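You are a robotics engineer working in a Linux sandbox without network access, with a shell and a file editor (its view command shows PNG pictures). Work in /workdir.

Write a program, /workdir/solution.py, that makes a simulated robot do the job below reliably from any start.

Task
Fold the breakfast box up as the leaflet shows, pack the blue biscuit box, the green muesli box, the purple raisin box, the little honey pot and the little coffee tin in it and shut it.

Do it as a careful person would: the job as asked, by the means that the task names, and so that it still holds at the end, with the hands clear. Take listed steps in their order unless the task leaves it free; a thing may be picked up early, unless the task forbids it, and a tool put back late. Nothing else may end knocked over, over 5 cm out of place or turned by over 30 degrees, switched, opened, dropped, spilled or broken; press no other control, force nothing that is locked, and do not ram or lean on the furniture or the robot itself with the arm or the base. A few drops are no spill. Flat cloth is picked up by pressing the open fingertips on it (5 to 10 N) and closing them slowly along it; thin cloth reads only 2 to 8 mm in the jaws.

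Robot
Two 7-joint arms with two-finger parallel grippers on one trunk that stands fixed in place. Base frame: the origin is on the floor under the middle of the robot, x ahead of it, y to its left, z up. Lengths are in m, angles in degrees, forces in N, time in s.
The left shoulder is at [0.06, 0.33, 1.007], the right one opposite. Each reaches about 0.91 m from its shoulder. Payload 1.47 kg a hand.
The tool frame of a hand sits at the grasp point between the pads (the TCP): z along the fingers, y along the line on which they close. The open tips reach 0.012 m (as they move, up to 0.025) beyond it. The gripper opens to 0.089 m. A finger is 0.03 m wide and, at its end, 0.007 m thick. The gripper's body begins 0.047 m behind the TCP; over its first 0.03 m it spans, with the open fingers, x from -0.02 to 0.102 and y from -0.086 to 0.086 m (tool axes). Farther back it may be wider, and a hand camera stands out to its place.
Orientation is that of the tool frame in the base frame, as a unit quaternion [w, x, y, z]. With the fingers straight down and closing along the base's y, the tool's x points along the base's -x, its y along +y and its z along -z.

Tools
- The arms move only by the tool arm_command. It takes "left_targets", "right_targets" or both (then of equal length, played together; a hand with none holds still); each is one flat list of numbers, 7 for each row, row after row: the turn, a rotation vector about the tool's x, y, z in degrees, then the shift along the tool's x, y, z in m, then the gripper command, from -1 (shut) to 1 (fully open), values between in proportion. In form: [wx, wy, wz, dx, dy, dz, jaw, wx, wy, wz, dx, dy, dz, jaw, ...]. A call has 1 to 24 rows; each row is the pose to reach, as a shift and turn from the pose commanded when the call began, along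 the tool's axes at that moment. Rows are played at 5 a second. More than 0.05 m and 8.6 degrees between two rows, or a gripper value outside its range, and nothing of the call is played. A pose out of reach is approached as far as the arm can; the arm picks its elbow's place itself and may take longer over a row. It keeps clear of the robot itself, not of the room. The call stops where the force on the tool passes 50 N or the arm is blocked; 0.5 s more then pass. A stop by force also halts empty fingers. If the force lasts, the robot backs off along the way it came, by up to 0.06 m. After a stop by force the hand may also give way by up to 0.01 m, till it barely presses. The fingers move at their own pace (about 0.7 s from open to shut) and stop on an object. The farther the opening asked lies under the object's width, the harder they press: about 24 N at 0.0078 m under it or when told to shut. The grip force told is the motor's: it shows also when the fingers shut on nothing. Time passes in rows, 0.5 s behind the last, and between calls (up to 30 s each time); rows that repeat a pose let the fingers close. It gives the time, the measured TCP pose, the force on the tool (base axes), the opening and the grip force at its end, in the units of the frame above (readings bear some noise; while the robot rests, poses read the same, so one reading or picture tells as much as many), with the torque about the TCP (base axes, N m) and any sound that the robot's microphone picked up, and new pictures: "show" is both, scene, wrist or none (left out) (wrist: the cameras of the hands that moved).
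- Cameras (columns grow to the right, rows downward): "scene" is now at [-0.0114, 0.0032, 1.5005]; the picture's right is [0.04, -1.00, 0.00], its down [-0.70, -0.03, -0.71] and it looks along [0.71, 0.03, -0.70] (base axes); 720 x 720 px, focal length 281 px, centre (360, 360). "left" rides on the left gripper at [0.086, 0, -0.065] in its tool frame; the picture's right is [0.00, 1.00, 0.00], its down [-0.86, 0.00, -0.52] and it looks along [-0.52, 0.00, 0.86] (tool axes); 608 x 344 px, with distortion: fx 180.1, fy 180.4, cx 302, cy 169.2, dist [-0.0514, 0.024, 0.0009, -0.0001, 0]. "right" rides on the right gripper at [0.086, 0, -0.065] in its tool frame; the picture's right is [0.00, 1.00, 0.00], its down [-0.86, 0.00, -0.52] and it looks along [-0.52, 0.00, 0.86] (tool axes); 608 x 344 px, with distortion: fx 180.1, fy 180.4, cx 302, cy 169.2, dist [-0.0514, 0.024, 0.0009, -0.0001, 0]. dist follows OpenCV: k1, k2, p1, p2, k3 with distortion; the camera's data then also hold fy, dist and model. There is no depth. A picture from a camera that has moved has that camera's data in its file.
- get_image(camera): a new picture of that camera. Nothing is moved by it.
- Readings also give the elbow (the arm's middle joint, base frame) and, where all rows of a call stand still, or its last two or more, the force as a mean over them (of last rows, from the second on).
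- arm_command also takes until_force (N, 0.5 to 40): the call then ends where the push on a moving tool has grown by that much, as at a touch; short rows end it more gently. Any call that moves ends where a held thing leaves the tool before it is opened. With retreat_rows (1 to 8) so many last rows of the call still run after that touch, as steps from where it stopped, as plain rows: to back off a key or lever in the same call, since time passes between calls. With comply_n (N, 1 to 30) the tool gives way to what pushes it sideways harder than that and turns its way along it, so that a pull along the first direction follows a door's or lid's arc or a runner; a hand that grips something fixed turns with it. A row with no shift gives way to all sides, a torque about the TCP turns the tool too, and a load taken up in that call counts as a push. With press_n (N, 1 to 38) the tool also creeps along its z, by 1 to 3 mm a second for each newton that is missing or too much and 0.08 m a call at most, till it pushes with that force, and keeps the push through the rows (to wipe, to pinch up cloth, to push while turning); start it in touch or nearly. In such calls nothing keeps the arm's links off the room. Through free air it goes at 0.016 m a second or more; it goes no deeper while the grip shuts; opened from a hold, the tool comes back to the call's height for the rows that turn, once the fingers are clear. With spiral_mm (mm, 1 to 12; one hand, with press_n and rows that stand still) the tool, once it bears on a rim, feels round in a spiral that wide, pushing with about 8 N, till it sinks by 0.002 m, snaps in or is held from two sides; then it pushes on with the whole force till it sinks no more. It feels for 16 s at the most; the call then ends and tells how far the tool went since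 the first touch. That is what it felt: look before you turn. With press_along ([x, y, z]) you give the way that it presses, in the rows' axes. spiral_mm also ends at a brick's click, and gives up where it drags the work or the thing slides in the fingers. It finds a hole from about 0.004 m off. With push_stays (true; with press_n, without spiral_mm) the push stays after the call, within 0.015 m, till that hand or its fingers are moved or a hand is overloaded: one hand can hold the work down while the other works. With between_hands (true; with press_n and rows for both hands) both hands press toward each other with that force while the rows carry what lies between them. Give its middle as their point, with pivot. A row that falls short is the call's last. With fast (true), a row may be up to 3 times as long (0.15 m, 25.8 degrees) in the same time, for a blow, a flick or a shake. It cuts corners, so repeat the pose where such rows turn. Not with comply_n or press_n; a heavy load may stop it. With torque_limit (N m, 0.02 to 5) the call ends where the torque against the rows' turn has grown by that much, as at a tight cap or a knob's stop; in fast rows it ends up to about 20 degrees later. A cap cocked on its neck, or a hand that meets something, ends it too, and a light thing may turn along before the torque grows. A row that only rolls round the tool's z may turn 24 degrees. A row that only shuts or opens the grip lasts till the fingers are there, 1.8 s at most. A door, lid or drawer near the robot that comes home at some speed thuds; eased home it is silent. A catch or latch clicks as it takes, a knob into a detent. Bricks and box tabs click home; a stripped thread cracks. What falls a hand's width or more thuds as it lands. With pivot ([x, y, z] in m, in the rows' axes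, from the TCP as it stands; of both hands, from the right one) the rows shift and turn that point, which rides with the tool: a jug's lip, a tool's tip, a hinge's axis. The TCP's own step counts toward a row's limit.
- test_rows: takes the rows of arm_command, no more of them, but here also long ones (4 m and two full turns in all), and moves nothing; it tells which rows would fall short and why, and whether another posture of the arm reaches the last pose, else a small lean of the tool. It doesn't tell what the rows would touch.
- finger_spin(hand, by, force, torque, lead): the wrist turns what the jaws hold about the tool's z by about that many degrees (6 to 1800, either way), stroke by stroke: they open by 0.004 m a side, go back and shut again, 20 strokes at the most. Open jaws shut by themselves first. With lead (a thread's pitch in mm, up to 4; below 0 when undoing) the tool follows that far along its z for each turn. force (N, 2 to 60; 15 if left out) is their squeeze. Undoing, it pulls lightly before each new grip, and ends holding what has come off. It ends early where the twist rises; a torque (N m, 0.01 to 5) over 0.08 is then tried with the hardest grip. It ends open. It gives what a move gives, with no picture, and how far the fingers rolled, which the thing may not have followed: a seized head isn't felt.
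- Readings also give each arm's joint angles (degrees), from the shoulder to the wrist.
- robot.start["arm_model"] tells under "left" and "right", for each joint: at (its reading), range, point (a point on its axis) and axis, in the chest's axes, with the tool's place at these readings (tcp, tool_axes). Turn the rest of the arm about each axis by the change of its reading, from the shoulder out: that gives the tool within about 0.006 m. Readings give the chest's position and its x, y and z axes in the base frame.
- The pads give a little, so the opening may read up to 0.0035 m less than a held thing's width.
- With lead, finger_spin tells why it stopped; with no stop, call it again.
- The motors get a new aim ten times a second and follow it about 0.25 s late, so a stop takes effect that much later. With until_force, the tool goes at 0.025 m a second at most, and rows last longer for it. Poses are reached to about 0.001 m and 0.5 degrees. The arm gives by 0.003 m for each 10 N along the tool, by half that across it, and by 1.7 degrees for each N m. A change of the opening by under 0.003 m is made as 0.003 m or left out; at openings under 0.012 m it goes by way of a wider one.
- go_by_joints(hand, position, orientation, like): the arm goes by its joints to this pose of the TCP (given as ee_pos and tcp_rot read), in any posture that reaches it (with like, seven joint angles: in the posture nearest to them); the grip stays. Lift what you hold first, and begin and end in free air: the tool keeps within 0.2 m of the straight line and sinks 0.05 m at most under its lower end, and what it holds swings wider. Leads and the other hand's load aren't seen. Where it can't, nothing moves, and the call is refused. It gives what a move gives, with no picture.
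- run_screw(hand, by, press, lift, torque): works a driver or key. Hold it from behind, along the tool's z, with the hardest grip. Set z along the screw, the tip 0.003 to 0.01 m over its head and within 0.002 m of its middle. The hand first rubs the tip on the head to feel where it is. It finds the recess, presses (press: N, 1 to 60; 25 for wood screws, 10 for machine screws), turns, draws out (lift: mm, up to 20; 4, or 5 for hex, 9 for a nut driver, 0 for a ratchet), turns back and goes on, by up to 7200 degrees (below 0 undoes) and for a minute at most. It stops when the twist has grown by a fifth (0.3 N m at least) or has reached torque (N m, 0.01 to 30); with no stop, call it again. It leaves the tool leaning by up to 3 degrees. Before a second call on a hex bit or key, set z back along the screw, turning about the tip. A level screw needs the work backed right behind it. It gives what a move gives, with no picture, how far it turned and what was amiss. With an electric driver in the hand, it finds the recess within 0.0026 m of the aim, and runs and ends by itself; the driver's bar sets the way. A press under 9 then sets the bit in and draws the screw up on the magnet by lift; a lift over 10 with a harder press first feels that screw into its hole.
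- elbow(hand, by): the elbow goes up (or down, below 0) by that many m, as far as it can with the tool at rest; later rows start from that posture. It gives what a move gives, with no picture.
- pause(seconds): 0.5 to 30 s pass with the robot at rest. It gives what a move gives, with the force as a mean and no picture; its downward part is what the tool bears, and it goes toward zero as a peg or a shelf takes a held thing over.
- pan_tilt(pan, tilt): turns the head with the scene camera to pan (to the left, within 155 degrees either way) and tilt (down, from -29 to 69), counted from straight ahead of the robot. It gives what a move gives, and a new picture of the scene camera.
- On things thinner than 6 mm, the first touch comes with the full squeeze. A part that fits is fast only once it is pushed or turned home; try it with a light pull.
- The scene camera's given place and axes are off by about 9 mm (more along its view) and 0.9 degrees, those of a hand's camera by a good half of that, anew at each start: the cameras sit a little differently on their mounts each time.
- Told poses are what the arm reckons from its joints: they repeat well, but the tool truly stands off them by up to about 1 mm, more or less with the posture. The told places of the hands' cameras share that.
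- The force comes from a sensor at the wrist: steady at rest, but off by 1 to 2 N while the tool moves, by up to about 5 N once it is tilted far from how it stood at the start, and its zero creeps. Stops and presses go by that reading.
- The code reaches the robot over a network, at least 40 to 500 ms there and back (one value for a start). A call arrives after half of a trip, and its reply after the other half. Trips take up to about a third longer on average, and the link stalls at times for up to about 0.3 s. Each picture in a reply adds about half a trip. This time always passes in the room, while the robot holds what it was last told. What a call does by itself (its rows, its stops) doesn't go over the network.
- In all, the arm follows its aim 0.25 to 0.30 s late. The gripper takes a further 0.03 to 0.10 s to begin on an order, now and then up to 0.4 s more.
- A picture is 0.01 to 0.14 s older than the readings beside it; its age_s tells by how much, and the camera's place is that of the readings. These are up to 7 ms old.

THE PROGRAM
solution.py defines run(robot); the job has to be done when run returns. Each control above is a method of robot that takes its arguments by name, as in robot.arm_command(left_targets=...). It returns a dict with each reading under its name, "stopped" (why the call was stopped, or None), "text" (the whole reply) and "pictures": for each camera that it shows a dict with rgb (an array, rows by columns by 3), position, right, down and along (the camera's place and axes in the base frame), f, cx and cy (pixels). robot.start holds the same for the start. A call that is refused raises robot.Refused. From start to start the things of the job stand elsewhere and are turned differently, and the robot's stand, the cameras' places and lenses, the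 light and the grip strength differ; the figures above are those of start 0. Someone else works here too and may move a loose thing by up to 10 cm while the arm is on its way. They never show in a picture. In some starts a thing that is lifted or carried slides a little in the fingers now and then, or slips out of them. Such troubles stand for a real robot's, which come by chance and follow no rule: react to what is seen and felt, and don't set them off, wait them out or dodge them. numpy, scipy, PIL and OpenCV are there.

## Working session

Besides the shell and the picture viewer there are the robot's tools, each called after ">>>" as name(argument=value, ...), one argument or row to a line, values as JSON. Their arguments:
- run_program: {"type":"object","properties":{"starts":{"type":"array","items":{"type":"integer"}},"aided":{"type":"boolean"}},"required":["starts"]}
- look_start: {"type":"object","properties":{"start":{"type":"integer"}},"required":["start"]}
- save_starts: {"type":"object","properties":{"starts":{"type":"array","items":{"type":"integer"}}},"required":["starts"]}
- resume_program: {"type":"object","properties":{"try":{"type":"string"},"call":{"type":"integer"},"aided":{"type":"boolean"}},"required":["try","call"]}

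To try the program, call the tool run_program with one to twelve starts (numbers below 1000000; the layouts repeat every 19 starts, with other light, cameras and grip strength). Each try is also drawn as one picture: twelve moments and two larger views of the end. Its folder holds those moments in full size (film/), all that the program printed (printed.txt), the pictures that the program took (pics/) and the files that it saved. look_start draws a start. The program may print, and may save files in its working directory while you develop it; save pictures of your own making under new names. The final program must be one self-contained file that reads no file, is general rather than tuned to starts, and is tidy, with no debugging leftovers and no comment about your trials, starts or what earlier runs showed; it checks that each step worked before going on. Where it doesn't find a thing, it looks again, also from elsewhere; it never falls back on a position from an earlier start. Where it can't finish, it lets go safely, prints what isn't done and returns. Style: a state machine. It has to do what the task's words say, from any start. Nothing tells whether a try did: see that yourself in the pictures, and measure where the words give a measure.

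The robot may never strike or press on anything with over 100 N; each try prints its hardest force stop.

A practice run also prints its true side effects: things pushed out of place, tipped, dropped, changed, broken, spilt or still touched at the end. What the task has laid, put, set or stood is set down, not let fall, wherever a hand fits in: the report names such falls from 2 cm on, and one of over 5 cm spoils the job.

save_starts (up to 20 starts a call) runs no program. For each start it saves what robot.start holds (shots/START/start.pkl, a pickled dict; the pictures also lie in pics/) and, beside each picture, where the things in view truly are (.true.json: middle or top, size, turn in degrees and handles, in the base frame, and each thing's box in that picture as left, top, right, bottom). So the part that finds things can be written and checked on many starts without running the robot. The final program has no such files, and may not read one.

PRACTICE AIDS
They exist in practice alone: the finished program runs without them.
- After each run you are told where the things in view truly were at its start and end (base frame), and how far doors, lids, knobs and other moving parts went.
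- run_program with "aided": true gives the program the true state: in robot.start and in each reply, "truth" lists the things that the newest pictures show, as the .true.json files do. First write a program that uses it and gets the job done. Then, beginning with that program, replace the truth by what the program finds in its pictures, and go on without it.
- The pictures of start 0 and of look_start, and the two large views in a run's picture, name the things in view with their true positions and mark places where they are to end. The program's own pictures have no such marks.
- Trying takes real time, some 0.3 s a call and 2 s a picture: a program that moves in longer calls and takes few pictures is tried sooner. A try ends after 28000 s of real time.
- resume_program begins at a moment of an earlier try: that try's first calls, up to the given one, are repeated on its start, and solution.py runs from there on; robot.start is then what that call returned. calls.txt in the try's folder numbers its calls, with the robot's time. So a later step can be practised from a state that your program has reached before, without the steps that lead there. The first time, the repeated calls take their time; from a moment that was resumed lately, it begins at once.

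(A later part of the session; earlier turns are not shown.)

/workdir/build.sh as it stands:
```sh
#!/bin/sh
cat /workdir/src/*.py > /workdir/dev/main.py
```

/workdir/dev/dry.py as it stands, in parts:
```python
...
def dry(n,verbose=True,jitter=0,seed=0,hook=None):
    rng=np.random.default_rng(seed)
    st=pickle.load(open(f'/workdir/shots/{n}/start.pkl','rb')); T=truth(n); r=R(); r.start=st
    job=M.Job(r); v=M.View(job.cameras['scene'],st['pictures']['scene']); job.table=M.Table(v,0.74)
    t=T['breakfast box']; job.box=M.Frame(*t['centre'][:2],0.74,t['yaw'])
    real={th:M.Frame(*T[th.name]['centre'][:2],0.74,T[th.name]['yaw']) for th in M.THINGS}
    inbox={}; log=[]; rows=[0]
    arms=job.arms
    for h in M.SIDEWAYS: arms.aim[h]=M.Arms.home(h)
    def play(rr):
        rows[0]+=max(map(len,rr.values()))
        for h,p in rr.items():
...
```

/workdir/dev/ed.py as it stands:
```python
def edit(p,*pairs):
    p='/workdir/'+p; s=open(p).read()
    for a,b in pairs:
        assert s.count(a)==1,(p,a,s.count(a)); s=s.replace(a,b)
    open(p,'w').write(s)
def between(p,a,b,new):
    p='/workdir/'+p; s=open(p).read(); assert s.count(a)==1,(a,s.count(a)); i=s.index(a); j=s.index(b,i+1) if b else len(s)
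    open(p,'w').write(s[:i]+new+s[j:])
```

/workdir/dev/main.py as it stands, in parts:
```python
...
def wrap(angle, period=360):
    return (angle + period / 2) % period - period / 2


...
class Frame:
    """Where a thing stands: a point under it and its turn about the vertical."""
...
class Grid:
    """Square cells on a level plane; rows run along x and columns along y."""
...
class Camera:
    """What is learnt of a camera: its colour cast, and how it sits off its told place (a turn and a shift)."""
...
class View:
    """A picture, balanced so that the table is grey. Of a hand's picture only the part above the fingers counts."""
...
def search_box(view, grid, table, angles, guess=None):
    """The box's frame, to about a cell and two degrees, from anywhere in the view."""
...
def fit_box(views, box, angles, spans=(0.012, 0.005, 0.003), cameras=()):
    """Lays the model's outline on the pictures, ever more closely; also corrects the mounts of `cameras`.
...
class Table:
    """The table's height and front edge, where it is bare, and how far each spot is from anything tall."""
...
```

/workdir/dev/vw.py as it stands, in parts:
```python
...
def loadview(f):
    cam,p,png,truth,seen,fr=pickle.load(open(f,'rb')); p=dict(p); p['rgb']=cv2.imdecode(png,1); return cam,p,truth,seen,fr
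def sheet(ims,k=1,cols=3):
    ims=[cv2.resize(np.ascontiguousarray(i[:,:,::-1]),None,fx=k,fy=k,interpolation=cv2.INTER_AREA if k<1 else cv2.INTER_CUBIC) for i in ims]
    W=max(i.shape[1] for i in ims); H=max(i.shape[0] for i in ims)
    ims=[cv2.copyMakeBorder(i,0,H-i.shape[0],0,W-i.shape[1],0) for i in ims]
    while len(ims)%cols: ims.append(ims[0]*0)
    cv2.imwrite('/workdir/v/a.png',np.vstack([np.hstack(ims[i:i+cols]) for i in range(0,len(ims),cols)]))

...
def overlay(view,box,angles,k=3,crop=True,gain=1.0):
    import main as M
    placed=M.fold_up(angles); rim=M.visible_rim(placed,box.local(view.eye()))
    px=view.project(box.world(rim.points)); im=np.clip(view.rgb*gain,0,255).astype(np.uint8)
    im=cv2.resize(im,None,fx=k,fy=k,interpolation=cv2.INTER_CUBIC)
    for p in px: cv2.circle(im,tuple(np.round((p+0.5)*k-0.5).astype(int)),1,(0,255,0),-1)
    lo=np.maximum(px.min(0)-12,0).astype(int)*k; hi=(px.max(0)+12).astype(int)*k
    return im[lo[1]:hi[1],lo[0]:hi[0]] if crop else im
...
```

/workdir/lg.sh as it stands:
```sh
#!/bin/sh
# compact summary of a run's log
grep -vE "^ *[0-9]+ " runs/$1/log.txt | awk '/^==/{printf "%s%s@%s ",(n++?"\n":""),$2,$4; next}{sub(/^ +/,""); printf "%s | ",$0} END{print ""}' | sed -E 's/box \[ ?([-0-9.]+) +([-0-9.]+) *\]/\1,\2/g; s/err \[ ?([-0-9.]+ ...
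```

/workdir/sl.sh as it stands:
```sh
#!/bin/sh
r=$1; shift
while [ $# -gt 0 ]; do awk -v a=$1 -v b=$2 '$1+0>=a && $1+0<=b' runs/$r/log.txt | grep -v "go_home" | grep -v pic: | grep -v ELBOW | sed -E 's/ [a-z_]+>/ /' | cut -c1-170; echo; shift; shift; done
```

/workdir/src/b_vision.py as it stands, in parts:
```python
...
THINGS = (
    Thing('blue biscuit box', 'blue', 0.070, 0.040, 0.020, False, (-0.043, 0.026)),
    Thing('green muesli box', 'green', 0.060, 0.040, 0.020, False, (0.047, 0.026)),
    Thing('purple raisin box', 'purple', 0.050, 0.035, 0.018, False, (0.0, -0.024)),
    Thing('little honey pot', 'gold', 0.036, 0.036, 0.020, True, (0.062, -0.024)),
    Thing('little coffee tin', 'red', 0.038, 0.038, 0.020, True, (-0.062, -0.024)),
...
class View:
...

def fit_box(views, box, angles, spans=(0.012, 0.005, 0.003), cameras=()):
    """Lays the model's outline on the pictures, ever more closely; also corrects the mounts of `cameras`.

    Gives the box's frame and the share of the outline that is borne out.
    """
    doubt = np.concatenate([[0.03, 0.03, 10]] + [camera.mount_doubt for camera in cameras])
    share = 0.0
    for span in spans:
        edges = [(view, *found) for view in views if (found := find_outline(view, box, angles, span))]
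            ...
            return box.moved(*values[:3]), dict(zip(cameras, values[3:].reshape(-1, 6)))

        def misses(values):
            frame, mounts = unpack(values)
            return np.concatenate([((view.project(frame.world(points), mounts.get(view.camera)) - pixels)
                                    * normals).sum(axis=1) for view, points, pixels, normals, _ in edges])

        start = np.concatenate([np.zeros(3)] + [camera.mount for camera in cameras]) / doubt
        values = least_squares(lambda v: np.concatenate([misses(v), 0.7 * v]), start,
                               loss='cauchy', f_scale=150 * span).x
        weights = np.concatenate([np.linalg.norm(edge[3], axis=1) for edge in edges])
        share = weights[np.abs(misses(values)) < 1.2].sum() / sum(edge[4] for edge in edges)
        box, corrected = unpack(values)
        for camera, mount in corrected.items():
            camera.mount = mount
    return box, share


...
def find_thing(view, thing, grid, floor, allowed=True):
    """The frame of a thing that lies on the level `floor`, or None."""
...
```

>>> run_program(
  starts=[52,53,54,55],
  aided=true,
)

```text
start 52: the program ran to its end; ended at 60 s after 31 calls; force stops 0; side effects: none; picture: runs/037_start52/film.png
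truly, at the start (base frame, m): breakfast box middle [0.552, -0.001, 0.741], turned -119.0 degrees; blue biscuit box middle [0.481, 0.444, 0.75], turned 45.0 degrees; breakfast box inside top [0.554, -0.002, 0.743], turned -119.0 degrees; green muesli box middle [0.61, -0.371, 0.75], turned 8.0 degrees; purple raisin box middle [0.66, 0.207, 0.749], turned 97.0 degrees; little honey pot middle [0.576, -0.233, 0.75], turned 44.0 degrees; little coffee tin middle [0.674, 0.373, 0.75], turned 117.0 degrees; breakfast box right side middle [0.49, -0.111, 0.741], turned to 0.0 degrees (shut 90.0, open 0.0); breakfast box right front ear middle [0.41, -0.066, 0.741], turned to -0.0 degrees (shut 90.0, open 0.0); breakfast box right back ear middle [0.57, -0.156, 0.741], turned to 0.0 degrees (shut 90.0, open 0.0); breakfast box front wall middle [0.472, 0.044, 0.741], turned to -0.0 degrees (shut 90.0, open 0.0); breakfast box wall top middle [0.447, 0.058, 0.741], turned to -0.0 degrees (shut 90.0, open 0.0); breakfast box inner wall middle [0.423, 0.071, 0.741], turned to -0.0 degrees (shut 90.0, open 0.0); breakfast box back wall middle [0.632, -0.045, 0.741], turned to -0.0 degrees (shut 90.0, open 0.0); breakfast box right lid wing middle [0.654, -0.19, 0.741], turned to 0.0 degrees (shut 90.0, open 0.0); breakfast box lid middle [0.708, -0.088, 0.741], turned to -0.0 degrees (shut 90.0, open 0.0)
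truly, at the end (base frame, m): breakfast box middle [0.552, -0.001, 0.741], turned -119.0 degrees; blue biscuit box middle [0.481, 0.444, 0.75], turned 45.0 degrees; breakfast box inside top [0.553, -0.001, 0.743], turned -119.0 degrees; green muesli box middle [0.61, -0.371, 0.75], turned 8.0 degrees; purple raisin box middle [0.66, 0.207, 0.749], turned 97.0 degrees; little honey pot middle [0.576, -0.233, 0.75], turned 44.0 degrees; little coffee tin middle [0.674, 0.373, 0.75], turned 117.0 degrees; breakfast box left front ear middle [0.533, 0.155, 0.742], turned to 0.0 degrees (shut 90.0, open 0.0); breakfast box right side middle [0.49, -0.111, 0.742], turned to 0.0 degrees (shut 90.0, open 0.0); breakfast box inner wall middle [0.423, 0.071, 0.742], turned to -0.0 degrees (shut 90.0, open 0.0); breakfast box right front ear middle [0.409, -0.066, 0.742], turned to -0.0 degrees (shut 90.0, open 0.0); breakfast box right back ear middle [0.57, -0.156, 0.742], turned to 0.0 degrees (shut 90.0, open 0.0)
truly, parts that move: breakfast box right side turns from 90 (shut) to 0 (open) degrees: 0 at the start, 0 to 0 on the way, 0 at the end; breakfast box right front ear turns from 90 (shut) to 0 (open) degrees: -0 at the start, -0 to -0 on the way, -0 at the end; breakfast box right back ear turns from 90 (shut) to 0 (open) degrees: 0 at the start, 0 to 0 on the way, 0 at the end; breakfast box front wall turns from 90 (shut) to 0 (open) degrees: -0 at the start, -0 to -0 on the way, 0 at the end; breakfast box wall top turns from 90 (shut) to 0 (open) degrees: -0 at the start, -0 to -0 on the way, -0 at the end; breakfast box inner wall turns from 90 (shut) to 0 (open) degrees: -0 at the start, -0 to -0 on the way, -0 at the end; breakfast box back wall turns from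 90 (shut) to 0 (open) degrees: -0 at the start, -0 to -0 on the way, -0 at the end; breakfast box right lid wing turns from 90 (shut) to 0 (open) degrees: 0 at the start, 0 to 0 on the way, 0 at the end

start 53: the program ran to its end; ended at 62 s after 33 calls; force stops 0; side effects: none; picture: runs/037_start53/film.png
truly, at the start (base frame, m): breakfast box middle [0.531, -0.179, 0.741], turned -106.0 degrees; blue biscuit box middle [0.613, 0.145, 0.75], turned -113.0 degrees; breakfast box inside top [0.533, -0.18, 0.743], turned -106.0 degrees; green muesli box middle [0.671, -0.461, 0.75], turned -156.0 degrees; purple raisin box middle [0.442, 0.134, 0.749], turned -132.0 degrees; little honey pot middle [0.499, -0.415, 0.75], turned 127.0 degrees; little coffee tin middle [0.635, 0.034, 0.75], turned -65.0 degrees; breakfast box left front ear middle [0.476, -0.033, 0.741], turned to -0.0 degrees (shut 90.0, open 0.0); breakfast box left side middle [0.565, -0.057, 0.741], turned to 0.0 degrees (shut 90.0, open 0.0); breakfast box right front ear middle [0.408, -0.276, 0.741], turned to -0.0 degrees (shut 90.0, open 0.0); breakfast box inner wall middle [0.389, -0.139, 0.741], turned to -0.0 degrees (shut 90.0, open 0.0); breakfast box wall top middle [0.415, -0.147, 0.741], turned to -0.0 degrees (shut 90.0, open 0.0); breakfast box front wall middle [0.443, -0.155, 0.741], turned to -0.0 degrees (shut 90.0, open 0.0); breakfast box right side middle [0.497, -0.301, 0.741], turned to 0.0 degrees (shut 90.0, open 0.0); breakfast box left back ear middle [0.653, -0.082, 0.741], turned to 0.0 degrees (shut 90.0, open 0.0); breakfast box right back ear middle [0.585, -0.326, 0.741], turned to 0.0 degrees (shut 90.0, open 0.0)
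truly, at the end (base frame, m): breakfast box middle [0.531, -0.179, 0.742], turned -106.0 degrees; blue biscuit box middle [0.613, 0.145, 0.75], turned -113.0 degrees; breakfast box inside top [0.532, -0.18, 0.743], turned -106.0 degrees; green muesli box middle [0.671, -0.461, 0.75], turned -156.0 degrees; purple raisin box middle [0.442, 0.134, 0.749], turned -132.0 degrees; little honey pot middle [0.499, -0.415, 0.75], turned 127.0 degrees; little coffee tin middle [0.635, 0.034, 0.75], turned -65.0 degrees; breakfast box right front ear middle [0.408, -0.276, 0.742], turned to 0.0 degrees (shut 90.0, open 0.0); breakfast box right side middle [0.497, -0.301, 0.742], turned to 0.0 degrees (shut 90.0, open 0.0); breakfast box inner wall middle [0.388, -0.139, 0.742], turned to -0.0 degrees (shut 90.0, open 0.0); breakfast box wall top middle [0.415, -0.147, 0.742], turned to -0.0 degrees (shut 90.0, open 0.0); breakfast box right back ear middle [0.584, -0.326, 0.742], turned to 0.0 degrees (shut 90.0, open 0.0); breakfast box front wall middle [0.442, -0.154, 0.742], turned to 0.0 degrees (shut 90.0, open 0.0); breakfast box right lid wing middle [0.674, -0.339, 0.741], turned to 0.0 degrees (shut 90.0, open 0.0); breakfast box back wall middle [0.619, -0.204, 0.742], turned to -0.0 degrees (shut 90.0, open 0.0)
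truly, parts that move: breakfast box left front ear turns from 90 (shut) to 0 (open) degrees: -0 at the start, -0 to -0 on the way, 0 at the end; breakfast box left side turns from 90 (shut) to 0 (open) degrees: 0 at the start, 0 to 0 on the way, 0 at the end; breakfast box right front ear turns from 90 (shut) to 0 (open) degrees: -0 at the start, -0 to -0 on the way, 0 at the end; breakfast box inner wall turns from 90 (shut) to 0 (open) degrees: -0 at the start, -0 to -0 on the way, -0 at the end; breakfast box wall top turns from 90 (shut) to 0 (open) degrees: -0 at the start, -0 to -0 on the way, -0 at the end; breakfast box front wall turns from 90 (shut) to 0 (open) degrees: -0 at the start, -0 to -0 on the way, 0 at the end; breakfast box right side turns from 90 (shut) to 0 (open) degrees: 0 at the start, 0 to 0 on the way, 0 at the end; breakfast box left back ear turns from 90 (shut) to 0 (open) degrees: 0 at the start, 0 to 0 on the way, 0 at the end

start 54: the program ran to its end; ended at 70 s after 31 calls; force stops 0; side effects: none; picture: runs/037_start54/film.png
truly, at the start (base frame, m): breakfast box middle [0.553, 0.071, 0.741], turned -106.0 degrees; blue biscuit box middle [0.521, 0.355, 0.75], turned 18.0 degrees; breakfast box inside top [0.554, 0.071, 0.743], turned -106.0 degrees; green muesli box middle [0.723, -0.302, 0.75], turned 89.0 degrees; purple raisin box middle [0.641, 0.411, 0.749], turned 34.0 degrees; little honey pot middle [0.534, -0.218, 0.75], turned 148.0 degrees; little coffee tin middle [0.723, 0.251, 0.75], turned 178.0 degrees; breakfast box right front ear middle [0.429, -0.025, 0.741], turned to -0.0 degrees (shut 90.0, open 0.0); breakfast box right side middle [0.518, -0.051, 0.741], turned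 to 0.0 degrees (shut 90.0, open 0.0); breakfast box right back ear middle [0.605, -0.076, 0.741], turned to 0.0 degrees (shut 90.0, open 0.0); breakfast box left front ear middle [0.499, 0.218, 0.741], turned to -0.0 degrees (shut 90.0, open 0.0); breakfast box inner wall middle [0.41, 0.112, 0.741], turned to -0.0 degrees (shut 90.0, open 0.0); breakfast box wall top middle [0.437, 0.104, 0.741], turned to -0.0 degrees (shut 90.0, open 0.0); breakfast box front wall middle [0.464, 0.096, 0.741], turned to -0.0 degrees (shut 90.0, open 0.0); breakfast box left side middle [0.588, 0.193, 0.741], turned to 0.0 degrees (shut 90.0, open 0.0); breakfast box right lid wing middle [0.695, -0.09, 0.741], turned to 0.0 degrees (shut 90.0, open 0.0)
truly, at the end (base frame, m): breakfast box middle [0.553, 0.071, 0.742], turned -106.0 degrees; blue biscuit box middle [0.521, 0.355, 0.75], turned 18.0 degrees; breakfast box inside top [0.554, 0.071, 0.743], turned -106.0 degrees; green muesli box middle [0.723, -0.302, 0.75], turned 89.0 degrees; purple raisin box middle [0.641, 0.411, 0.749], turned 34.0 degrees; little honey pot middle [0.534, -0.218, 0.75], turned 148.0 degrees; little coffee tin middle [0.723, 0.251, 0.75], turned 178.0 degrees; breakfast box left front ear middle [0.499, 0.218, 0.742], turned to 0.0 degrees (shut 90.0, open 0.0); breakfast box inner wall middle [0.41, 0.112, 0.742], turned to -0.0 degrees (shut 90.0, open 0.0); breakfast box wall top middle [0.437, 0.104, 0.742], turned to -0.0 degrees (shut 90.0, open 0.0); breakfast box front wall middle [0.464, 0.096, 0.741], turned to 0.0 degrees (shut 90.0, open 0.0); breakfast box left side middle [0.588, 0.193, 0.742], turned to 0.0 degrees (shut 90.0, open 0.0)
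truly, parts that move: breakfast box right front ear turns from 90 (shut) to 0 (open) degrees: -0 at the start, -0 to -0 on the way, -0 at the end; breakfast box right side turns from 90 (shut) to 0 (open) degrees: 0 at the start, 0 to 0 on the way, 0 at the end; breakfast box right back ear turns from 90 (shut) to 0 (open) degrees: 0 at the start, 0 to 0 on the way, 0 at the end; breakfast box left front ear turns from 90 (shut) to 0 (open) degrees: -0 at the start, -0 to -0 on the way, 0 at the end; breakfast box inner wall turns from 90 (shut) to 0 (open) degrees: -0 at the start, -0 to -0 on the way, -0 at the end; breakfast box wall top turns from 90 (shut) to 0 (open) degrees: -0 at the start, -0 to -0 on the way, -0 at the end; breakfast box front wall turns from 90 (shut) to 0 (open) degrees: -0 at the start, -0 to -0 on the way, 0 at the end; breakfast box left side turns from 90 (shut) to 0 (open) degrees: 0 at the start, 0 to 0 on the way, 0 at the end

start 55: the program ran to its end; ended at 65 s after 33 calls; force stops 0; side effects: none; picture: runs/037_start55/film.png
truly, at the start (base frame, m): breakfast box middle [0.591, -0.033, 0.741], turned -114.0 degrees; blue biscuit box middle [0.449, 0.244, 0.75], turned 31.0 degrees; breakfast box inside top [0.592, -0.033, 0.743], turned -114.0 degrees; green muesli box middle [0.381, -0.17, 0.75], turned 170.0 degrees; purple raisin box middle [0.694, 0.329, 0.749], turned 101.0 degrees; little honey pot middle [0.46, -0.189, 0.75], turned 82.0 degrees; little coffee tin middle [0.536, 0.198, 0.75], turned 71.0 degrees; breakfast box left front ear middle [0.559, 0.121, 0.741], turned to -0.0 degrees (shut 90.0, open 0.0); breakfast box right front ear middle [0.454, -0.109, 0.741],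 turned to -0.0 degrees (shut 90.0, open 0.0); breakfast box right side middle [0.538, -0.148, 0.741], turned to 0.0 degrees (shut 90.0, open 0.0); breakfast box inner wall middle [0.456, 0.029, 0.741], turned to -0.0 degrees (shut 90.0, open 0.0); breakfast box front wall middle [0.507, 0.005, 0.741], turned to -0.0 degrees (shut 90.0, open 0.0); breakfast box wall top middle [0.481, 0.017, 0.741], turned to -0.0 degrees (shut 90.0, open 0.0); breakfast box left side middle [0.643, 0.083, 0.741], turned to 0.0 degrees (shut 90.0, open 0.0); breakfast box right back ear middle [0.621, -0.185, 0.741], turned to 0.0 degrees (shut 90.0, open 0.0); breakfast box back wall middle [0.674, -0.071, 0.741], turned to -0.0 degrees (shut 90.0, open 0.0)
truly, at the end (base frame, m): breakfast box middle [0.591, -0.032, 0.741], turned -114.0 degrees; blue biscuit box middle [0.449, 0.244, 0.75], turned 31.0 degrees; breakfast box inside top [0.592, -0.033, 0.743], turned -114.0 degrees; green muesli box middle [0.381, -0.17, 0.75], turned 170.0 degrees; purple raisin box middle [0.694, 0.329, 0.749], turned 101.0 degrees; little honey pot middle [0.46, -0.189, 0.75], turned 82.0 degrees; little coffee tin middle [0.536, 0.198, 0.75], turned 71.0 degrees; breakfast box right front ear middle [0.454, -0.109, 0.742], turned to 0.0 degrees (shut 90.0, open 0.0); breakfast box right side middle [0.538, -0.148, 0.742], turned to 0.0 degrees (shut 90.0, open 0.0)
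truly, parts that move: breakfast box left front ear turns from 90 (shut) to 0 (open) degrees: -0 at the start, -0 to -0 on the way, 0 at the end; breakfast box right front ear turns from 90 (shut) to 0 (open) degrees: -0 at the start, -0 to -0 on the way, 0 at the end; breakfast box right side turns from 90 (shut) to 0 (open) degrees: 0 at the start, 0 to 0 on the way, 0 at the end; breakfast box inner wall turns from 90 (shut) to 0 (open) degrees: -0 at the start, -0 to -0 on the way, -0 at the end; breakfast box front wall turns from 90 (shut) to 0 (open) degrees: -0 at the start, -0 to -0 on the way, 0 at the end; breakfast box wall top turns from 90 (shut) to 0 (open) degrees: -0 at the start, -0 to -0 on the way, -0 at the end; breakfast box left side turns from 90 (shut) to 0 (open) degrees: 0 at the start, 0 to 0 on the way, 0 at the end; breakfast box right back ear turns from 90 (shut) to 0 (open) degrees: 0 at the start, 0 to 0 on the way, 0 at the end
```

```bash
cd /workdir; for d in runs/037_*; do echo -n "$(basename $d) "; ./lg.sh $(basename $d) | tr '\n' ' ' | sed -E 's/ +/ /g; s/\. / /g; s/\.\]/]/g' | cut -c1-400; echo; done; ./sl.sh 037_start53 6 12
python3 - <<'E'
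import sys,glob,pickle; sys.path.insert(0,'dev')
import main as M,vw,numpy as np,dry
tabs={}
for d in sorted(glob.glob('runs/03[567]_start*')):
    n=int(d.split('start')[1])%19
    fs=sorted(glob.glob(d+'/view_00[34]_scene.pkl'))
    cam,p,T,_,_=vw.loadview(fs[-1]); v=M.View(M.Camera('scene'),p); tabs[n]=M.Table(v,0.74)
cam,p,T,_,_=vw.loadview(sorted(glob.glob('runs/034_start9/view_*_scene.pkl'))[1]); tabs[9]=M.Table(M.View(M.Camera('scene'),p),0.74)
print(sorted((n,round(t.front,3)) for n,t in tabs.items())); pickle.dump(tabs,open('dev/tabs.pkl','wb'))
E
sed -i "s/job.table=M.Table(v,0.74)/job.table=pickle.load(open('\/workdir\/dev\/tabs.pkl','rb'))[n]/" dev/dry.py
export OMP_NUM_THREADS=1; cat > dry.sh <<'E'
#!/bin/sh
export OMP_NUM_THREADS=1; ./build.sh
(timeout 550 python3 dev/dry.py 0 1 2 3 4 5 6 7 8 > v/d1.txt 2>&1 &  timeout 550 python3 dev/dry.py 9 10 11 12 13 14 15 16 17 18 > v/d2.txt 2>&1; wait); cat v/d1.txt v/d2.txt | sed -E 's/\[ *([-0-9.]+) +([-0-9.]+) *\]/\1,\2/g; s/0\././g; s/ \| / /g; s/ #(ears|front_wall|back_wall|done)//g; s/pack //g' | cut -c1-420
E
chmod +x dry.sh; ./dry.sh
```

```text
037_start52 table 0.7404 | sides@27 0.552,0 -119.1 e(-0.1,1.4) -0.1 | blue [ 1 -2] 0 | green [0 3] 0 | purple [-2 -1] 3 | gold [2 3] 0 | red [-2 -1] 0 | stopped | end t=60 real=95 cpu=5 | 

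037_start53 table 0.7405 | sides@29 0.531,-0.179 -105.4 e(-0.3,-0.3) 0.6 | blue [-3 -3] 0 | green [-1 3] 0 | purple [ 0 -2] 0 | gold [1 1] 0 | red [-1 -2] 0 | stopped | end t=62 real=96 cpu=5 | 

037_start54 table 0.7402 | sides@27 0.555,0.074 -110.1 e(2.3,2.6) -4.1 | blue [23 1] -4 | green [-27 -6] -7 | purple [25 -7] -4 | gold [-16 6] 0 | red [ 13 -11] 0 | stopped | end t=70 real=110 cpu=5 | 

037_start55 table 0.7401 | sides@29 0.592,-0.033 -115.3 e(0.9,-1.) -1.3 | blue [5 0] -1 | green [1 2] -2 | purple [ 6 -5] 3 | gold [0 1] 0 | red [4 0] 0 | stopped | end t=65 real=104 cpu=5 | 

  6 travel l(0,-1,50) F(0,0,0) w0 box(12,30,1;-0,0)
  7 feel l(0,0,3) F(0,0,1) w0  ## stopped in row 14 (left hand): touch
  8 bear l(0,0,3) F(1,2,6) w0
  9 bear l(0,0,3) F(0,0,8) w0
 10 feel_table l(0,-1,49) F(0,0,0) w0
 11 travel l(-69,12,210) F(0,0,0) w89

[(0, np.float64(0.427)), (1, np.float64(0.394)), (2, np.float64(0.435)), (3, np.float64(0.394)), (4, np.float64(0.394)), (5, np.float64(0.348)), (6, np.float64(0.444)), (7, np.float64(0.394)), (8, np.float64(0.398)), (9, np.float64(0.336)), (10, np.float64(0.415)), (11, np.float64(0.431)), (12, np.float64(0.381)), (13, np.float64(0.431)), (14, np.float64(0.381)), (15, np.float64(0.315)), (16, np.float64(0.39)), (17, np.float64(0.327)), (18, np.float64(0.319))]
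0 OK cpu 2/0 rows 2236 front .427 box .688,-.184 69 park blue/l .635,.131->.69,.39 box .618,-.14 18 box .552,-.1 -30 box .552,-.1 0 park red/l .615,.241->.6,.48 box .532,-.04 0 #lid_edges box .612,-.16 0 #packing green/r gold/r box .552,-.04 -75 blue/l purple/l red/l #shutting box .552,-.1 0
1 OK cpu 4/3 rows 2171 front .394 box .54,-.076 -108 park blue/l .628,.173->.6,.36 park green/r .472,-.298->.57,-.45 park purple/l .702,.077->.63,.51 park red/l .521,.215->.48,.36 box .519,-.1 0 #lid_edges box .579,-.16 0 #packing green/r gold/r box .519,-.04 -75 blue/l purple/l red/l #shutting box .519,-.1 0
2 OK cpu 2/0 rows 2275 front .435 box .577,. -63 park green/r .678,-.27->.69,-.42 box .56,-.1 0 box .54,-.04 0 #lid_edges park blue/l .582,.315->.51,.39 box .62,-.16 0 #packing green/r park gold/r .819,-.132->.72,-.51 gold/r park red/l .843,.34->.72,.45 box .56,-.04 -75 blue/l purple/l red/l #shutting box .56,-.1 0
3 OK cpu 9/8 rows 2199 front .394 box .554,.089 -115 park blue/l .617,.302->.66,.42 park gold/r .609,-.217->.66,-.42 box .519,-.1 0 park green/r .687,-.219->.54,-.45 #lid_edges box .579,-.16 0 #packing green/r gold/r park purple/l .782,.273->.72,.51 box .599,.08 -60 blue/l purple/l red/l #shutting box .519,-.1 0
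4 OK cpu 1/0 rows 2074 front .394 box .588,-.153 -101 park blue/l .489,.08->.48,.36 park purple/l .575,.2->.6,.36 park red/l .649,.052->.72,.36 box .519,-.1 0 #lid_edges box .579,-.16 0 #packing green/r gold/r box .519,-.04 -75 blue/l purple/l red/l #shutting box .519,-.1 0
5 OK cpu 3/2 rows 2203 front .348 box .504,-.097 -108 park blue/l .515,.135->.54,.36 park purple/l .605,.107->.69,.36 park red/l .773,.02->.6,.51 box .49,-.1 0 park gold/r .508,-.329->.51,-.45 #lid_edges box .53,-.13 0 #packing green/r gold/r box .49,-.04 -75 blue/l purple/l red/l #shutting box .49,-.1 0
6 OK cpu 2/0 rows 2203 front .444 box .58,-.097 -84 park blue/l .592,.131->.63,.36 park purple/l .689,.126->.51,.36 park red/l .788,.119->.72,.42 box .569,-.1 0 box .549,. 0 #lid_edges box .629,-.16 0 #packing green/r gold/r box .569,-.04 -75 blue/l purple/l red/l #shutting box .569,-.1 0
7 OK cpu 8/6 rows 2148 front .394 box .59,.08 -86 park green/r .602,-.195->.66,-.42 box .499,-.13 0 park gold/r .511,-.354->.51,-.48 #lid_edges box .579,-.13 0 #packing green/r box .519,.08 -75 blue/l purple/l gold/r red/l #shutting box .519,-.1 0
8 OK cpu 1/0 rows 2047 front .398 box .571,-.028 -63 park green/r .585,-.259->.72,-.42 park red/l .471,.196->.63,.39 box .523,-.1 0 #lid_edges box .583,-.16 0 #packing green/r gold/r box .523,-.04 -75 blue/l purple/l red/l #shutting box .523,-.1 0
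9 OK cpu 2/1 rows 2014 front .336 box .5,-.082 -84 box .49,-.1 0 #lid_edges box .53,-.13 0 park purple/l .582,.238->.57,.36 #packing green/r gold/r park red/l .778,.092->.72,.36 box .49,-.07 -75 blue/l purple/l red/l #shutting box .49,-.1 0
10 OK cpu 3/2 rows 2255 front .415 box .601,-.032 -82 park blue/l .603,.197->.6,.39 park green/r .589,-.287->.6,-.45 box .52,-.1 0 #lid_edges box .6,-.16 0 #packing green/r park purple/l .811,.197->.72,.36 park gold/r .716,-.296->.6,-.48 gold/r box .54,-.04 -75 blue/l purple/l red/l #shutting box .54,-.1 0
11 OK cpu 1/0 rows 2251 front .431 box .586,.031 -98 park purple/l .711,.213->.72,.42 box .556,-.1 0 box .536,-.04 0 #lid_edges park blue/l .504,.311->.51,.42 box .616,-.16 0 #packing park green/r .773,-.315->.72,-.51 green/r park gold/r .785,-.402->.72,-.51 gold/r box .556,-.04 -75 blue/l purple/l red/l #shutting box .556,-.1 0
12 OK cpu 1/0 rows 2079 front .381 box .563,-.067 -105 park purple/l .497,.175->.57,.36 park red/l .606,.177->.69,.36 box .506,-.1 0 #lid_edges box .566,-.16 0 #packing gold/r park green/r .786,-.328->.72,-.48 green/r box .506,-.04 -75 blue/l purple/l red/l #shutting box .506,-.1 0
13 FAIL cpu 60/2 rows 843 front .431 box .633,-.192 2 box .582,-.16 2 park blue/l .546,.18->.69,.39 box .536,-.13 2 box .591,-.114 1 box .591,-.114 0 box .591,-.114 0 box .591,-.114 0 box .591,-.114 0 box .591,-.114 0 box .591,-.114 0 box .591,-.114 0 box .591,-.114 0 box .591,-.114 0 box .591,-.114 0 box .591,-.114 0 box .591,-.114 0 box .591,-.114 0 box .591,-.114 0 box .591,-.114 0 box .591,-.114 0 box .591,-.114 
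14 OK cpu 1/0 rows 2040 front .381 box .552,-.001 -119 park purple/l .66,.207->.6,.45 park gold/r .576,-.233->.54,-.45 box .506,-.1 0 #lid_edges box .566,-.16 0 #packing green/r gold/r box .506,-.04 -75 blue/l purple/l red/l #shutting box .506,-.1 0
15 OK cpu 2/1 rows 2156 front .315 box .531,-.179 -106 park blue/l .613,.145->.57,.36 park purple/l .442,.134->.45,.36 park red/l .635,.034->.69,.36 box .49,-.1 0 #lid_edges #packing gold/r red/l park green/r .671,-.461->.63,-.54 green/r box .49,-.04 -75 blue/l purple/l #shutting box .49,-.1 0
16 OK cpu 2/1 rows 1944 front .390 box .553,.071 -106 park gold/r .534,-.218->.54,-.45 box .515,-.1 0 #lid_edges box .575,-.16 0 #packing green/r gold/r box .535,-.04 -75 blue/l purple/l red/l #shutting box .515,-.1 0
17 OK cpu 1/0 rows 2125 front .327 box .591,-.033 -114 park gold/r .46,-.189->.45,-.45 park green/r .381,-.17->.57,-.45 park red/l .536,.198->.54,.36 box .49,-.1 0 #lid_edges park blue/l .449,.244->.42,.36 #packing green/r gold/r box .49,-.04 -75 blue/l purple/l red/l #shutting box .49,-.1 0
18 OK cpu 3/1 rows 2205 front .319 box .6,-.204 153 park blue/l .629,.071->.57,.36 park red/l .423,.042->.42,.36 box .51,-.1 0 #lid_edges #packing gold/r park green/r .719,-.528->.57,-.509 green/r park purple/l .718,.039->.72,.36 box .49,-.04 -75 blue/l purple/l red/l #shutting box .49,-.1 0
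```

```bash
cd /workdir; cat > dev/t_cal.py <<'E'
import sys,glob,pickle,time; sys.path.insert(0,'/workdir/dev'); sys.dont_write_bytecode=True
import main as M,vw,numpy as np
np.set_printoptions(suppress=True,precision=1,linewidth=200)
def load(d):
    cams={n:M.Camera(n) for n in ('scene','left','right')}; vs=[]
    for f in sorted(glob.glob(d+'/view_0[0-3]*.pkl')):
        cam,p,T,_,fr=vw.loadview(f)
        if fr[0]!='survey' and 'survey' not in fr: break
        vs.append(M.View(cams[cam],p))
    t=T['breakfast box']; return cams,vs[1:],M.Frame(*t['centre'][:2],0.74,t['yaw']),T
def err(b,t): return f'{(b.origin-t.origin)[:2]*1000} {M.wrap(b.yaw-t.yaw):.1f}'
def first(vs):
    grid=M.Grid((0.2,-0.75),(1.1,0.75),0.005)
    return M.fit_box([vs[1]],M.search_box(vs[1],grid,0.74,M.FLAT),M.FLAT)[0]
def calib(cams,views,box):
    box,_=M.fit_box(views[1:-1],box,M.FLAT,(0.035,0.02)); mid=box
    box,_=M.fit_box(views,box,M.FLAT,(0.03,0.02,0.012,0.005,0.003),list(cams.values())); return mid,box
if __name__=='__main__':
  for d in sorted(glob.glob('/workdir/runs/03[567]_start*')):
    cams,vs,tb,T=load(d); b0=first(vs); views=vs[1:]
    mid,box=calib(cams,views,b0)
    print(d[-11:],len(views),err(b0,tb),'|',err(mid,tb),'|',err(box,tb),np.round([100*M.fit_box([v],box,M.FLAT,(0.003,))[1] for v in views]).astype(int),*[np.r_[c.mount[:3],c.mount[3:]*1000] for c in cams.values()] if abs(M.wrap(box.yaw-tb.yaw))>1 else '')
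E
python3 dev/t_cal.py
```

```text
035_start19 7 [-7.4 -1.8] 0.1 | [1.2 1.4] -0.4 | [0.7 0.2] -0.3 [97 90 97 92 94 96 94]
035_start26 7 [3.  3.9] -0.2 | [-1.5 -2.4] 0.8 | [-0.3  0.4] 0.0 [99 93 94 95 94 92 95]
035_start32 7 [8.7 6.3] 0.8 | [-4.3  5.1] -1.4 | [-0.8  1. ] -0.5 [98 94 88 93 94 79 99]
035_start37 11 [-13.5  31.6] -0.9 | [-2.4 18. ] -2.7 | [-0.9 -0.8] -0.9 [98 97 70 97 94 93 91 98 98 98 95]
036_start38 8 [ -7.8 -19.4] -0.3 | [ 0.6 -0.6] -0.5 | [-0.3 -0.4] -0.6 [97 91 96 92 90 96 93 96]
036_start39 8 [12.3  1. ] 0.0 | [-1. -3.] -0.0 | [ 1.1 -2.7] 2.5 [98 90 91 87 94 88 94 97] [-0.7 -1.9 -1.8 34.1 -0.1 -4.8] [ 0.   1.3 -2.4 -9.3 -0.6  2.7] [ 0.4  0.5 -2.  -1.  -5.7 -5.9]
036_start40 8 [ 4.3 17.7] 0.6 | [0.4 1. ] 0.5 | [-2.8  4.3] -5.5 [98 99 92 98 86 96 91 97] [ -0.3   4.6   4.4 -64.8  -0.4  -1.7] [-0.5 -1.8  5.  -1.6  4.4  0.1] [-0.2 -2.3  5.7  6.1  2.6  1.1]
036_start41 8 [14.3  3.1] -0.6 | [ 0.3 -3. ] 0.6 | [2.5 0.8] -3.0 [97 91 95 90 95 91 98 98] [ -0.7   1.4   1.8 -21.6   0.3  -4.2] [-0.7 -1.2  3.  -0.9  3.2  1.7] [ 0.2 -1.4  3.3  2.5 -1.  -2.4]
036_start42 8 [38.1 -2.6] 0.7 | [-0.6  1.1] -0.4 | [1.2 0.9] 0.0 [98 93 90 97 79 92 93 98]
036_start43 8 [19.7 14.9] 1.3 | [1.2 1.6] 0.6 | [  2.4 -11.9] 13.5 [98 78 82 89 95 88 94 98] [ -0.8  -6.9  -9.9 133.4   8.2  -2.3] [  0.8   4.4 -12.3   1.9   0.    2.8] [  0.    4.  -11.9  -3.5   1.4   1.9]
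036_start44 8 [ 8.4 -4.1] 0.1 | [ 5.6 -2.9] 0.5 | [ 0.5 -1.1] 2.6 [97 91 96 90 91 97 91 98] [-0.3 -1.6 -1.8 24.1  7.1 11.6] [-0.4  0.9 -2.3  0.9  5.9  2.9] [-0.6  1.  -1.7 -1.4 -2.1 11.3]
036_start45 8 [ 8.4 -7.3] 0.7 | [1.5 2.8] -0.4 | [-0.2 -0.2] 1.5 [97 91 95 95 95 91 90 97] [ -1.   -0.2  -1.   -4.2 -10.3  -5.2] [ -0.5   0.1  -2.   -2.9  -4.6 -14.3] [-0.9  0.9 -0.7 -2.5 -5.   3.7]
036_start46 8 [32.8 26.2] -1.2 | [ 0.9 -0.4] -0.1 | [ 0.4 -0.3] -0.5 [97 98 90 97 92 96 90 97]
036_start48 8 [-22.9   5.7] -0.9 | [1.3 4.5] -0.6 | [-0.1  0.1] 0.5 [99 95 93 95 92 99 90 98]
036_start49 8 [ -1.7 -10.6] 0.0 | [0.8 2.9] -1.1 | [3.6 3.4] -7.7 [ 99  90  94  93  97  93  94 100] [  0.2   4.7   6.2 -95.1  -1.9   3.3] [ 0.3 -2.8  7.2  1.3 -0.8 -7.6] [ 0.1 -1.7  7.5  9.5  9.  -2.1]
036_start50 8 [ -2.5 -20.4] -1.3 | [-1.9 -2.4] -0.1 | [0.6 0.3] -3.3 [99 84 95 89 96 97 95 99] [  0.    1.    1.7 -35.   -4.5  12.3] [-0.1 -1.4  2.5  6.5  4.4  4.2] [-0.1 -0.8  3.3 -0.7  0.1 -7.9]
037_start52 8 [ 0.3 11.8] -0.0 | [-2.3  1.2] -0.3 | [0.2 0.9] -0.1 [97 91 98 92 96 92 92 97]
037_start53 8 [-25.4  19.4] 0.1 | [ 0.4 -1.7] 1.1 | [-0.1 -0.3] 0.6 [96 91 96 93 94 97 91 97]
037_start54 8 [ 2.7 -2. ] -0.0 | [1.6 0.5] -0.6 | [1.5 2.4] -4.1 [97 91 95 91 95 83 95 97] [ -0.3   2.2   3.3 -40.2  -0.3   1.5] [-0.6 -1.   3.7  3.1 -6.3  4.3] [-0.1 -1.5  3.7 -0.5  1.8  6.8]
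037_start55 8 [-4.8 -5. ] -0.2 | [-0.8  1.9] -0.7 | [ 0.3 -0.8] -1.3 [97 88 96 86 97 85 93 97] [ -0.1   0.6   0.9 -14.7  -6.1   5.6] [-0.5  0.5  1.7 -2.  -4.5  2.3] [ 0.   0.2  0.9  4.3 -0.2  1.1]
```

```bash
cd /workdir; python3 - <<'E'
import sys; sys.path.insert(0,'dev')
from ed import *
edit('src/b_vision.py',("""        values = least_squares(lambda v: np.concatenate([misses(v), 0.7 * v]), start,
                               loss='cauchy', f_scale=150 * span).x
""","""        values = least_squares(lambda v: np.concatenate([soften(misses(v), 150 * span), PRIOR * v]), start).x
"""),("def fit_box(","""PRIOR = 0.7


def soften(misses, scale):
    \"\"\"Lets misses well above the scale count for little.\"\"\"
    return np.sign(misses) * scale * np.sqrt(np.log1p((misses / scale) ** 2))


def fit_box("""))
E
./build.sh; cat > dev/t_cal2.py <<'E'
import sys; sys.path.insert(0,'/workdir/dev'); sys.dont_write_bytecode=True
from t_cal import *
D=[(d,)+load(d) for d in sorted(glob.glob('/workdir/runs/03[567]_start*')) if 'start37' not in d]
D=[(*x,first(x[2])) for x in D]
for pr in map(float,sys.argv[1:]):
    M.PRIOR=pr; E=[]; TH=[]; SH=[]
    for d,cams,vs,tb,T,b0 in D:
        for c in cams.values(): c.mount=np.zeros(6)
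        mid,box=calib(cams,vs[1:],b0)
        E.append([*(box.origin-tb.origin)[:2]*1000,M.wrap(box.yaw-tb.yaw)])
        SH.append(min(M.fit_box([v],box,M.FLAT,(0.003,))[1] for v in vs[1:]))
        grid=M.Grid((0.28,-0.7),(1.0,0.7),0.002)
        for th in M.THINGS[:3]:
            p=M.find_thing(vs[-1],th,grid,0.74)
            if p and th.name in T: TH.append(np.linalg.norm(p.origin[:2]-T[th.name]['centre'][:2])*1000)
    E=np.array(E); print(pr,'rms',np.sqrt((E**2).mean(0)).round(2),'max',np.abs(E).max(0),'things',np.percentile(TH,[50,90,100]),'share',round(min(SH),2),'yaw',E[:,2],flush=True)
E
export OMP_NUM_THREADS=1; python3 dev/t_cal2.py 0.7 2 & python3 dev/t_cal2.py 4 8; wait
```

```text
0.7 rms [0.7 0.8 0.8] max [1.8 1.6 1.5] things [4.2 6.2 8.9] share 0.45 yaw [-0.2  0.1 -0.5 -0.5  0.9 -0.7 -0.7  0.   1.   1.2  1.2 -0.4  0.1 -0.9 -1.5 -0.1  0.5 -0.4 -0.8]
4.0 rms [0.6 0.9 0.3] max [1.5 1.6 0.9] things [2.9 4.5 6.3] share 0.51 yaw [ 0.1  0.3 -0.4 -0.2  0.   0.2  0.1 -0.   0.9  0.3  0.4 -0.2 -0.2 -0.  -0.5 -0.1  0.6 -0.2 -0.2]
2.0 rms [0.6 0.8 0.4] max [1.5 1.4 0.8] things [2.2 4.5 5.8] share 0.49 yaw [-0.1  0.2 -0.3 -0.4  0.2  0.1 -0.   0.   0.8  0.5  0.5 -0.3 -0.1 -0.1 -0.6 -0.2  0.6 -0.2 -0.3]
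8.0 rms [1.9 1.4 0.4] max [5.  3.5 0.9] things [ 3.2  8.1 15.6] share 0.03 yaw [ 0.2  0.3 -0.9 -0.2 -0.2  0.5  0.  -0.1  0.9  0.4  0.6 -0.1 -0.7  0.1 -0.6 -0.1  0.5 -0.2 -0.2]
```

```bash
cd /workdir; sed -i 's/^PRIOR = 0.7$/PRIOR = 2.5/' src/b_vision.py; ./build.sh; python3 dev/t_cal.py | cut -c1-130
```

```text
035_start19 7 [-7.4 -1.8] 0.1 | [1.2 1.4] -0.4 | [0.8 0.6] -0.0 [97 92 97 90 93 96 95]
035_start26 7 [3.  3.9] -0.2 | [-1.5 -2.4] 0.8 | [-0.4  0.3] 0.3 [99 94 94 94 94 91 95]
035_start32 7 [8.7 6.3] 0.8 | [-4.3  5. ] -1.4 | [-0.6  0.9] -0.3 [98 94 89 94 97 76 93]
035_start37 11 [-13.5  31.6] -0.9 | [-2.4 18. ] -2.7 | [-0.5 -0.2] -0.2 [98 97 85 98 92 88 91 98 98 98 95]
036_start38 8 [ -7.8 -19.4] -0.3 | [ 0.6 -0.6] -0.5 | [ 0. -0.] -0.3 [97 89 95 93 89 95 94 96]
036_start39 8 [12.3  1. ] 0.0 | [-1. -3.] -0.0 | [ 1.2 -1.3] 0.1 [98 89 93 92 92 88 94 98]
036_start40 8 [ 4.3 17.7] 0.6 | [0.4 1. ] 0.5 | [-0.1  1. ] 0.2 [98 99 91 98 91 97 91 97]
036_start41 8 [14.3  3.1] -0.6 | [ 0.3 -3. ] 0.6 | [ 1.5 -1.5] 0.0 [96 92 93 88 97 90 98 97]
036_start42 8 [38.1 -2.6] 0.7 | [-0.6  1.1] -0.4 | [0.3 1.1] -0.0 [98 94 93 97 55 83 93 98]
036_start43 8 [19.7 14.9] 1.3 | [1.2 1.6] 0.6 | [0.4 0.7] 0.8 [97 91 91 48 95 88 94 98]
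036_start44 8 [ 8.4 -4.1] 0.1 | [ 5.6 -2.9] 0.5 | [ 0.6 -0.6] 0.5 [97 94 96 90 89 95 89 97]
036_start45 8 [ 8.4 -7.3] 0.7 | [1.5 2.8] -0.4 | [-0.2  0. ] 0.4 [97 90 85 94 96 90 95 97]
036_start46 8 [32.8 26.1] -1.2 | [ 0.9 -0.4] -0.1 | [ 0.6 -0.6] -0.3 [97 99 90 97 91 95 89 97]
036_start48 8 [-22.9   5.7] -0.9 | [1.3 4.5] -0.6 | [-0.3  0.2] -0.1 [98 94 95 95 91 89 89 98]
036_start49 8 [ -1.7 -10.6] 0.0 | [0.8 2.9] -1.1 | [0.4 0.4] -0.1 [100  65  60  69  95  94  95 100]
036_start50 8 [ -2.5 -20.4] -1.3 | [-1.9 -2.4] -0.1 | [-0.8 -0.7] -0.5 [99 91 89 90 96 97 95 99]
037_start52 8 [ 0.3 11.8] -0.0 | [-2.3  1.2] -0.3 | [0.2 1. ] -0.2 [97 91 98 92 96 92 92 97]
037_start53 8 [-25.4  19.4] 0.1 | [ 0.4 -1.7] 1.1 | [-0.2 -0.3] 0.6 [94 82 91 94 94 99 91 95]
037_start54 8 [ 2.7 -2. ] -0.0 | [1.6 0.5] -0.6 | [ 0.3 -0.1] -0.2 [97 91 94 91 95 83 93 97]
037_start55 8 [-4.8 -5. ] -0.2 | [-0.8  1.9] -0.7 | [-0.4 -1.1] -0.3 [98 73 95 90 95 85 92 97]
```

```bash
cd /workdir; cat > dev/t_x.py <<'E'
import sys; sys.path.insert(0,'/workdir/dev'); sys.dont_write_bytecode=True
from t_cal import *
ims=[]
for d,k in (('036_start43',3),('036_start49',2),('036_start42',4)):
    cams,vs,tb,T=load('/workdir/runs/'+d); views=vs[1:]
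    mid,box=calib(cams,views,first(vs))
    print(*[np.r_[c.mount[:3],c.mount[3:]*1000] for c in cams.values()])
    ims.append(vw.overlay(views[k],box,M.FLAT,2,False,1.3))
    for i in range(3):
        box,s=M.fit_box(views,box,M.FLAT,(0.012,0.005,0.003),list(cams.values()))
        print(err(box,tb),np.round([100*M.fit_box([v],box,M.FLAT,(0.003,))[1] for v in views]).astype(int),*[np.r_[c.mount[:3],c.mount[3:]*1000] for c in cams.values()])
vw.sheet(ims,1,1)
E
python3 dev/t_x.py
```

```text
[-0.9  0.8  0.2  3.9  4.2  1.2] [ 0.   0.7  0.   4.7 -0.8  2.8] [-0.  -0.   0.1  0.5  0.6  1.8]
[0.4 0.8] 0.8 [97 91 91 47 95 88 94 98] [-0.8  0.8  0.2  3.8  4.2  1.2] [ 0.   0.7  0.   4.7 -0.8  2.8] [-0.  -0.   0.1  0.4  0.6  1.8]
[0.4 0.8] 0.8 [97 91 91 46 95 88 94 98] [-0.8  0.8  0.2  3.9  4.2  1.2] [ 0.   0.7  0.   4.7 -0.8  2.8] [-0.  -0.   0.1  0.4  0.6  1.8]
[0.4 0.8] 0.8 [97 91 91 46 95 88 94 98] [-0.8  0.8  0.2  3.8  4.2  1.2] [ 0.   0.7  0.   4.7 -0.8  2.8] [-0.  -0.   0.1  0.4  0.6  1.8]
[ 0.2 -0.3  0.2 -6.1  1.7 -0.3] [ 0.4 -0.1 -0.1 -3.1 -0.9 -4.7] [-0.3  0.7  0.3  7.3  5.  -3.4]
[0.4 0.4] -0.1 [100  65  60  69  95  94  95 100] [ 0.2 -0.3  0.2 -6.2  1.7 -0.3] [ 0.4 -0.1 -0.1 -3.1 -0.8 -4.7] [-0.3  0.7  0.3  7.3  5.  -3.4]
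[0.4 0.4] -0.1 [100  66  60  69  95  94  95 100] [ 0.2 -0.3  0.2 -6.2  1.7 -0.3] [ 0.4 -0.1 -0.1 -3.1 -0.8 -4.7] [-0.3  0.7  0.3  7.3  5.  -3.4]
[0.4 0.4] -0.1 [100  65  60  69  95  94  95 100] [ 0.2 -0.3  0.2 -6.2  1.7 -0.3] [ 0.4 -0.1 -0.1 -3.1 -0.8 -4.7] [-0.3  0.7  0.3  7.3  5.  -3.4]
[-1.2  0.2  0.4  5.2 -5.  18.1] [ -0.1  -0.3  -0.2  -1.8  -0.5 -11. ] [ 0.2  0.  -0.2 -3.  -4.4  5.2]
[0.3 1.1] -0.0 [98 94 93 97 55 83 93 98] [-1.2  0.2  0.4  5.2 -5.  18.1] [ -0.1  -0.3  -0.2  -1.9  -0.5 -11. ] [ 0.2  0.  -0.2 -3.  -4.4  5.2]
[0.3 1.1] -0.0 [98 94 93 97 55 83 93 98] [-1.2  0.2  0.4  5.2 -5.  18.1] [ -0.1  -0.3  -0.2  -1.9  -0.5 -11. ] [ 0.2  0.  -0.2 -3.  -4.4  5.2]
[0.3 1.1] -0.0 [98 94 93 97 55 83 93 98] [-1.2  0.2  0.4  5.2 -5.  18.1] [ -0.1  -0.3  -0.2  -1.9  -0.5 -11. ] [ 0.2  0.  -0.2 -3.  -4.4  5.2]
```

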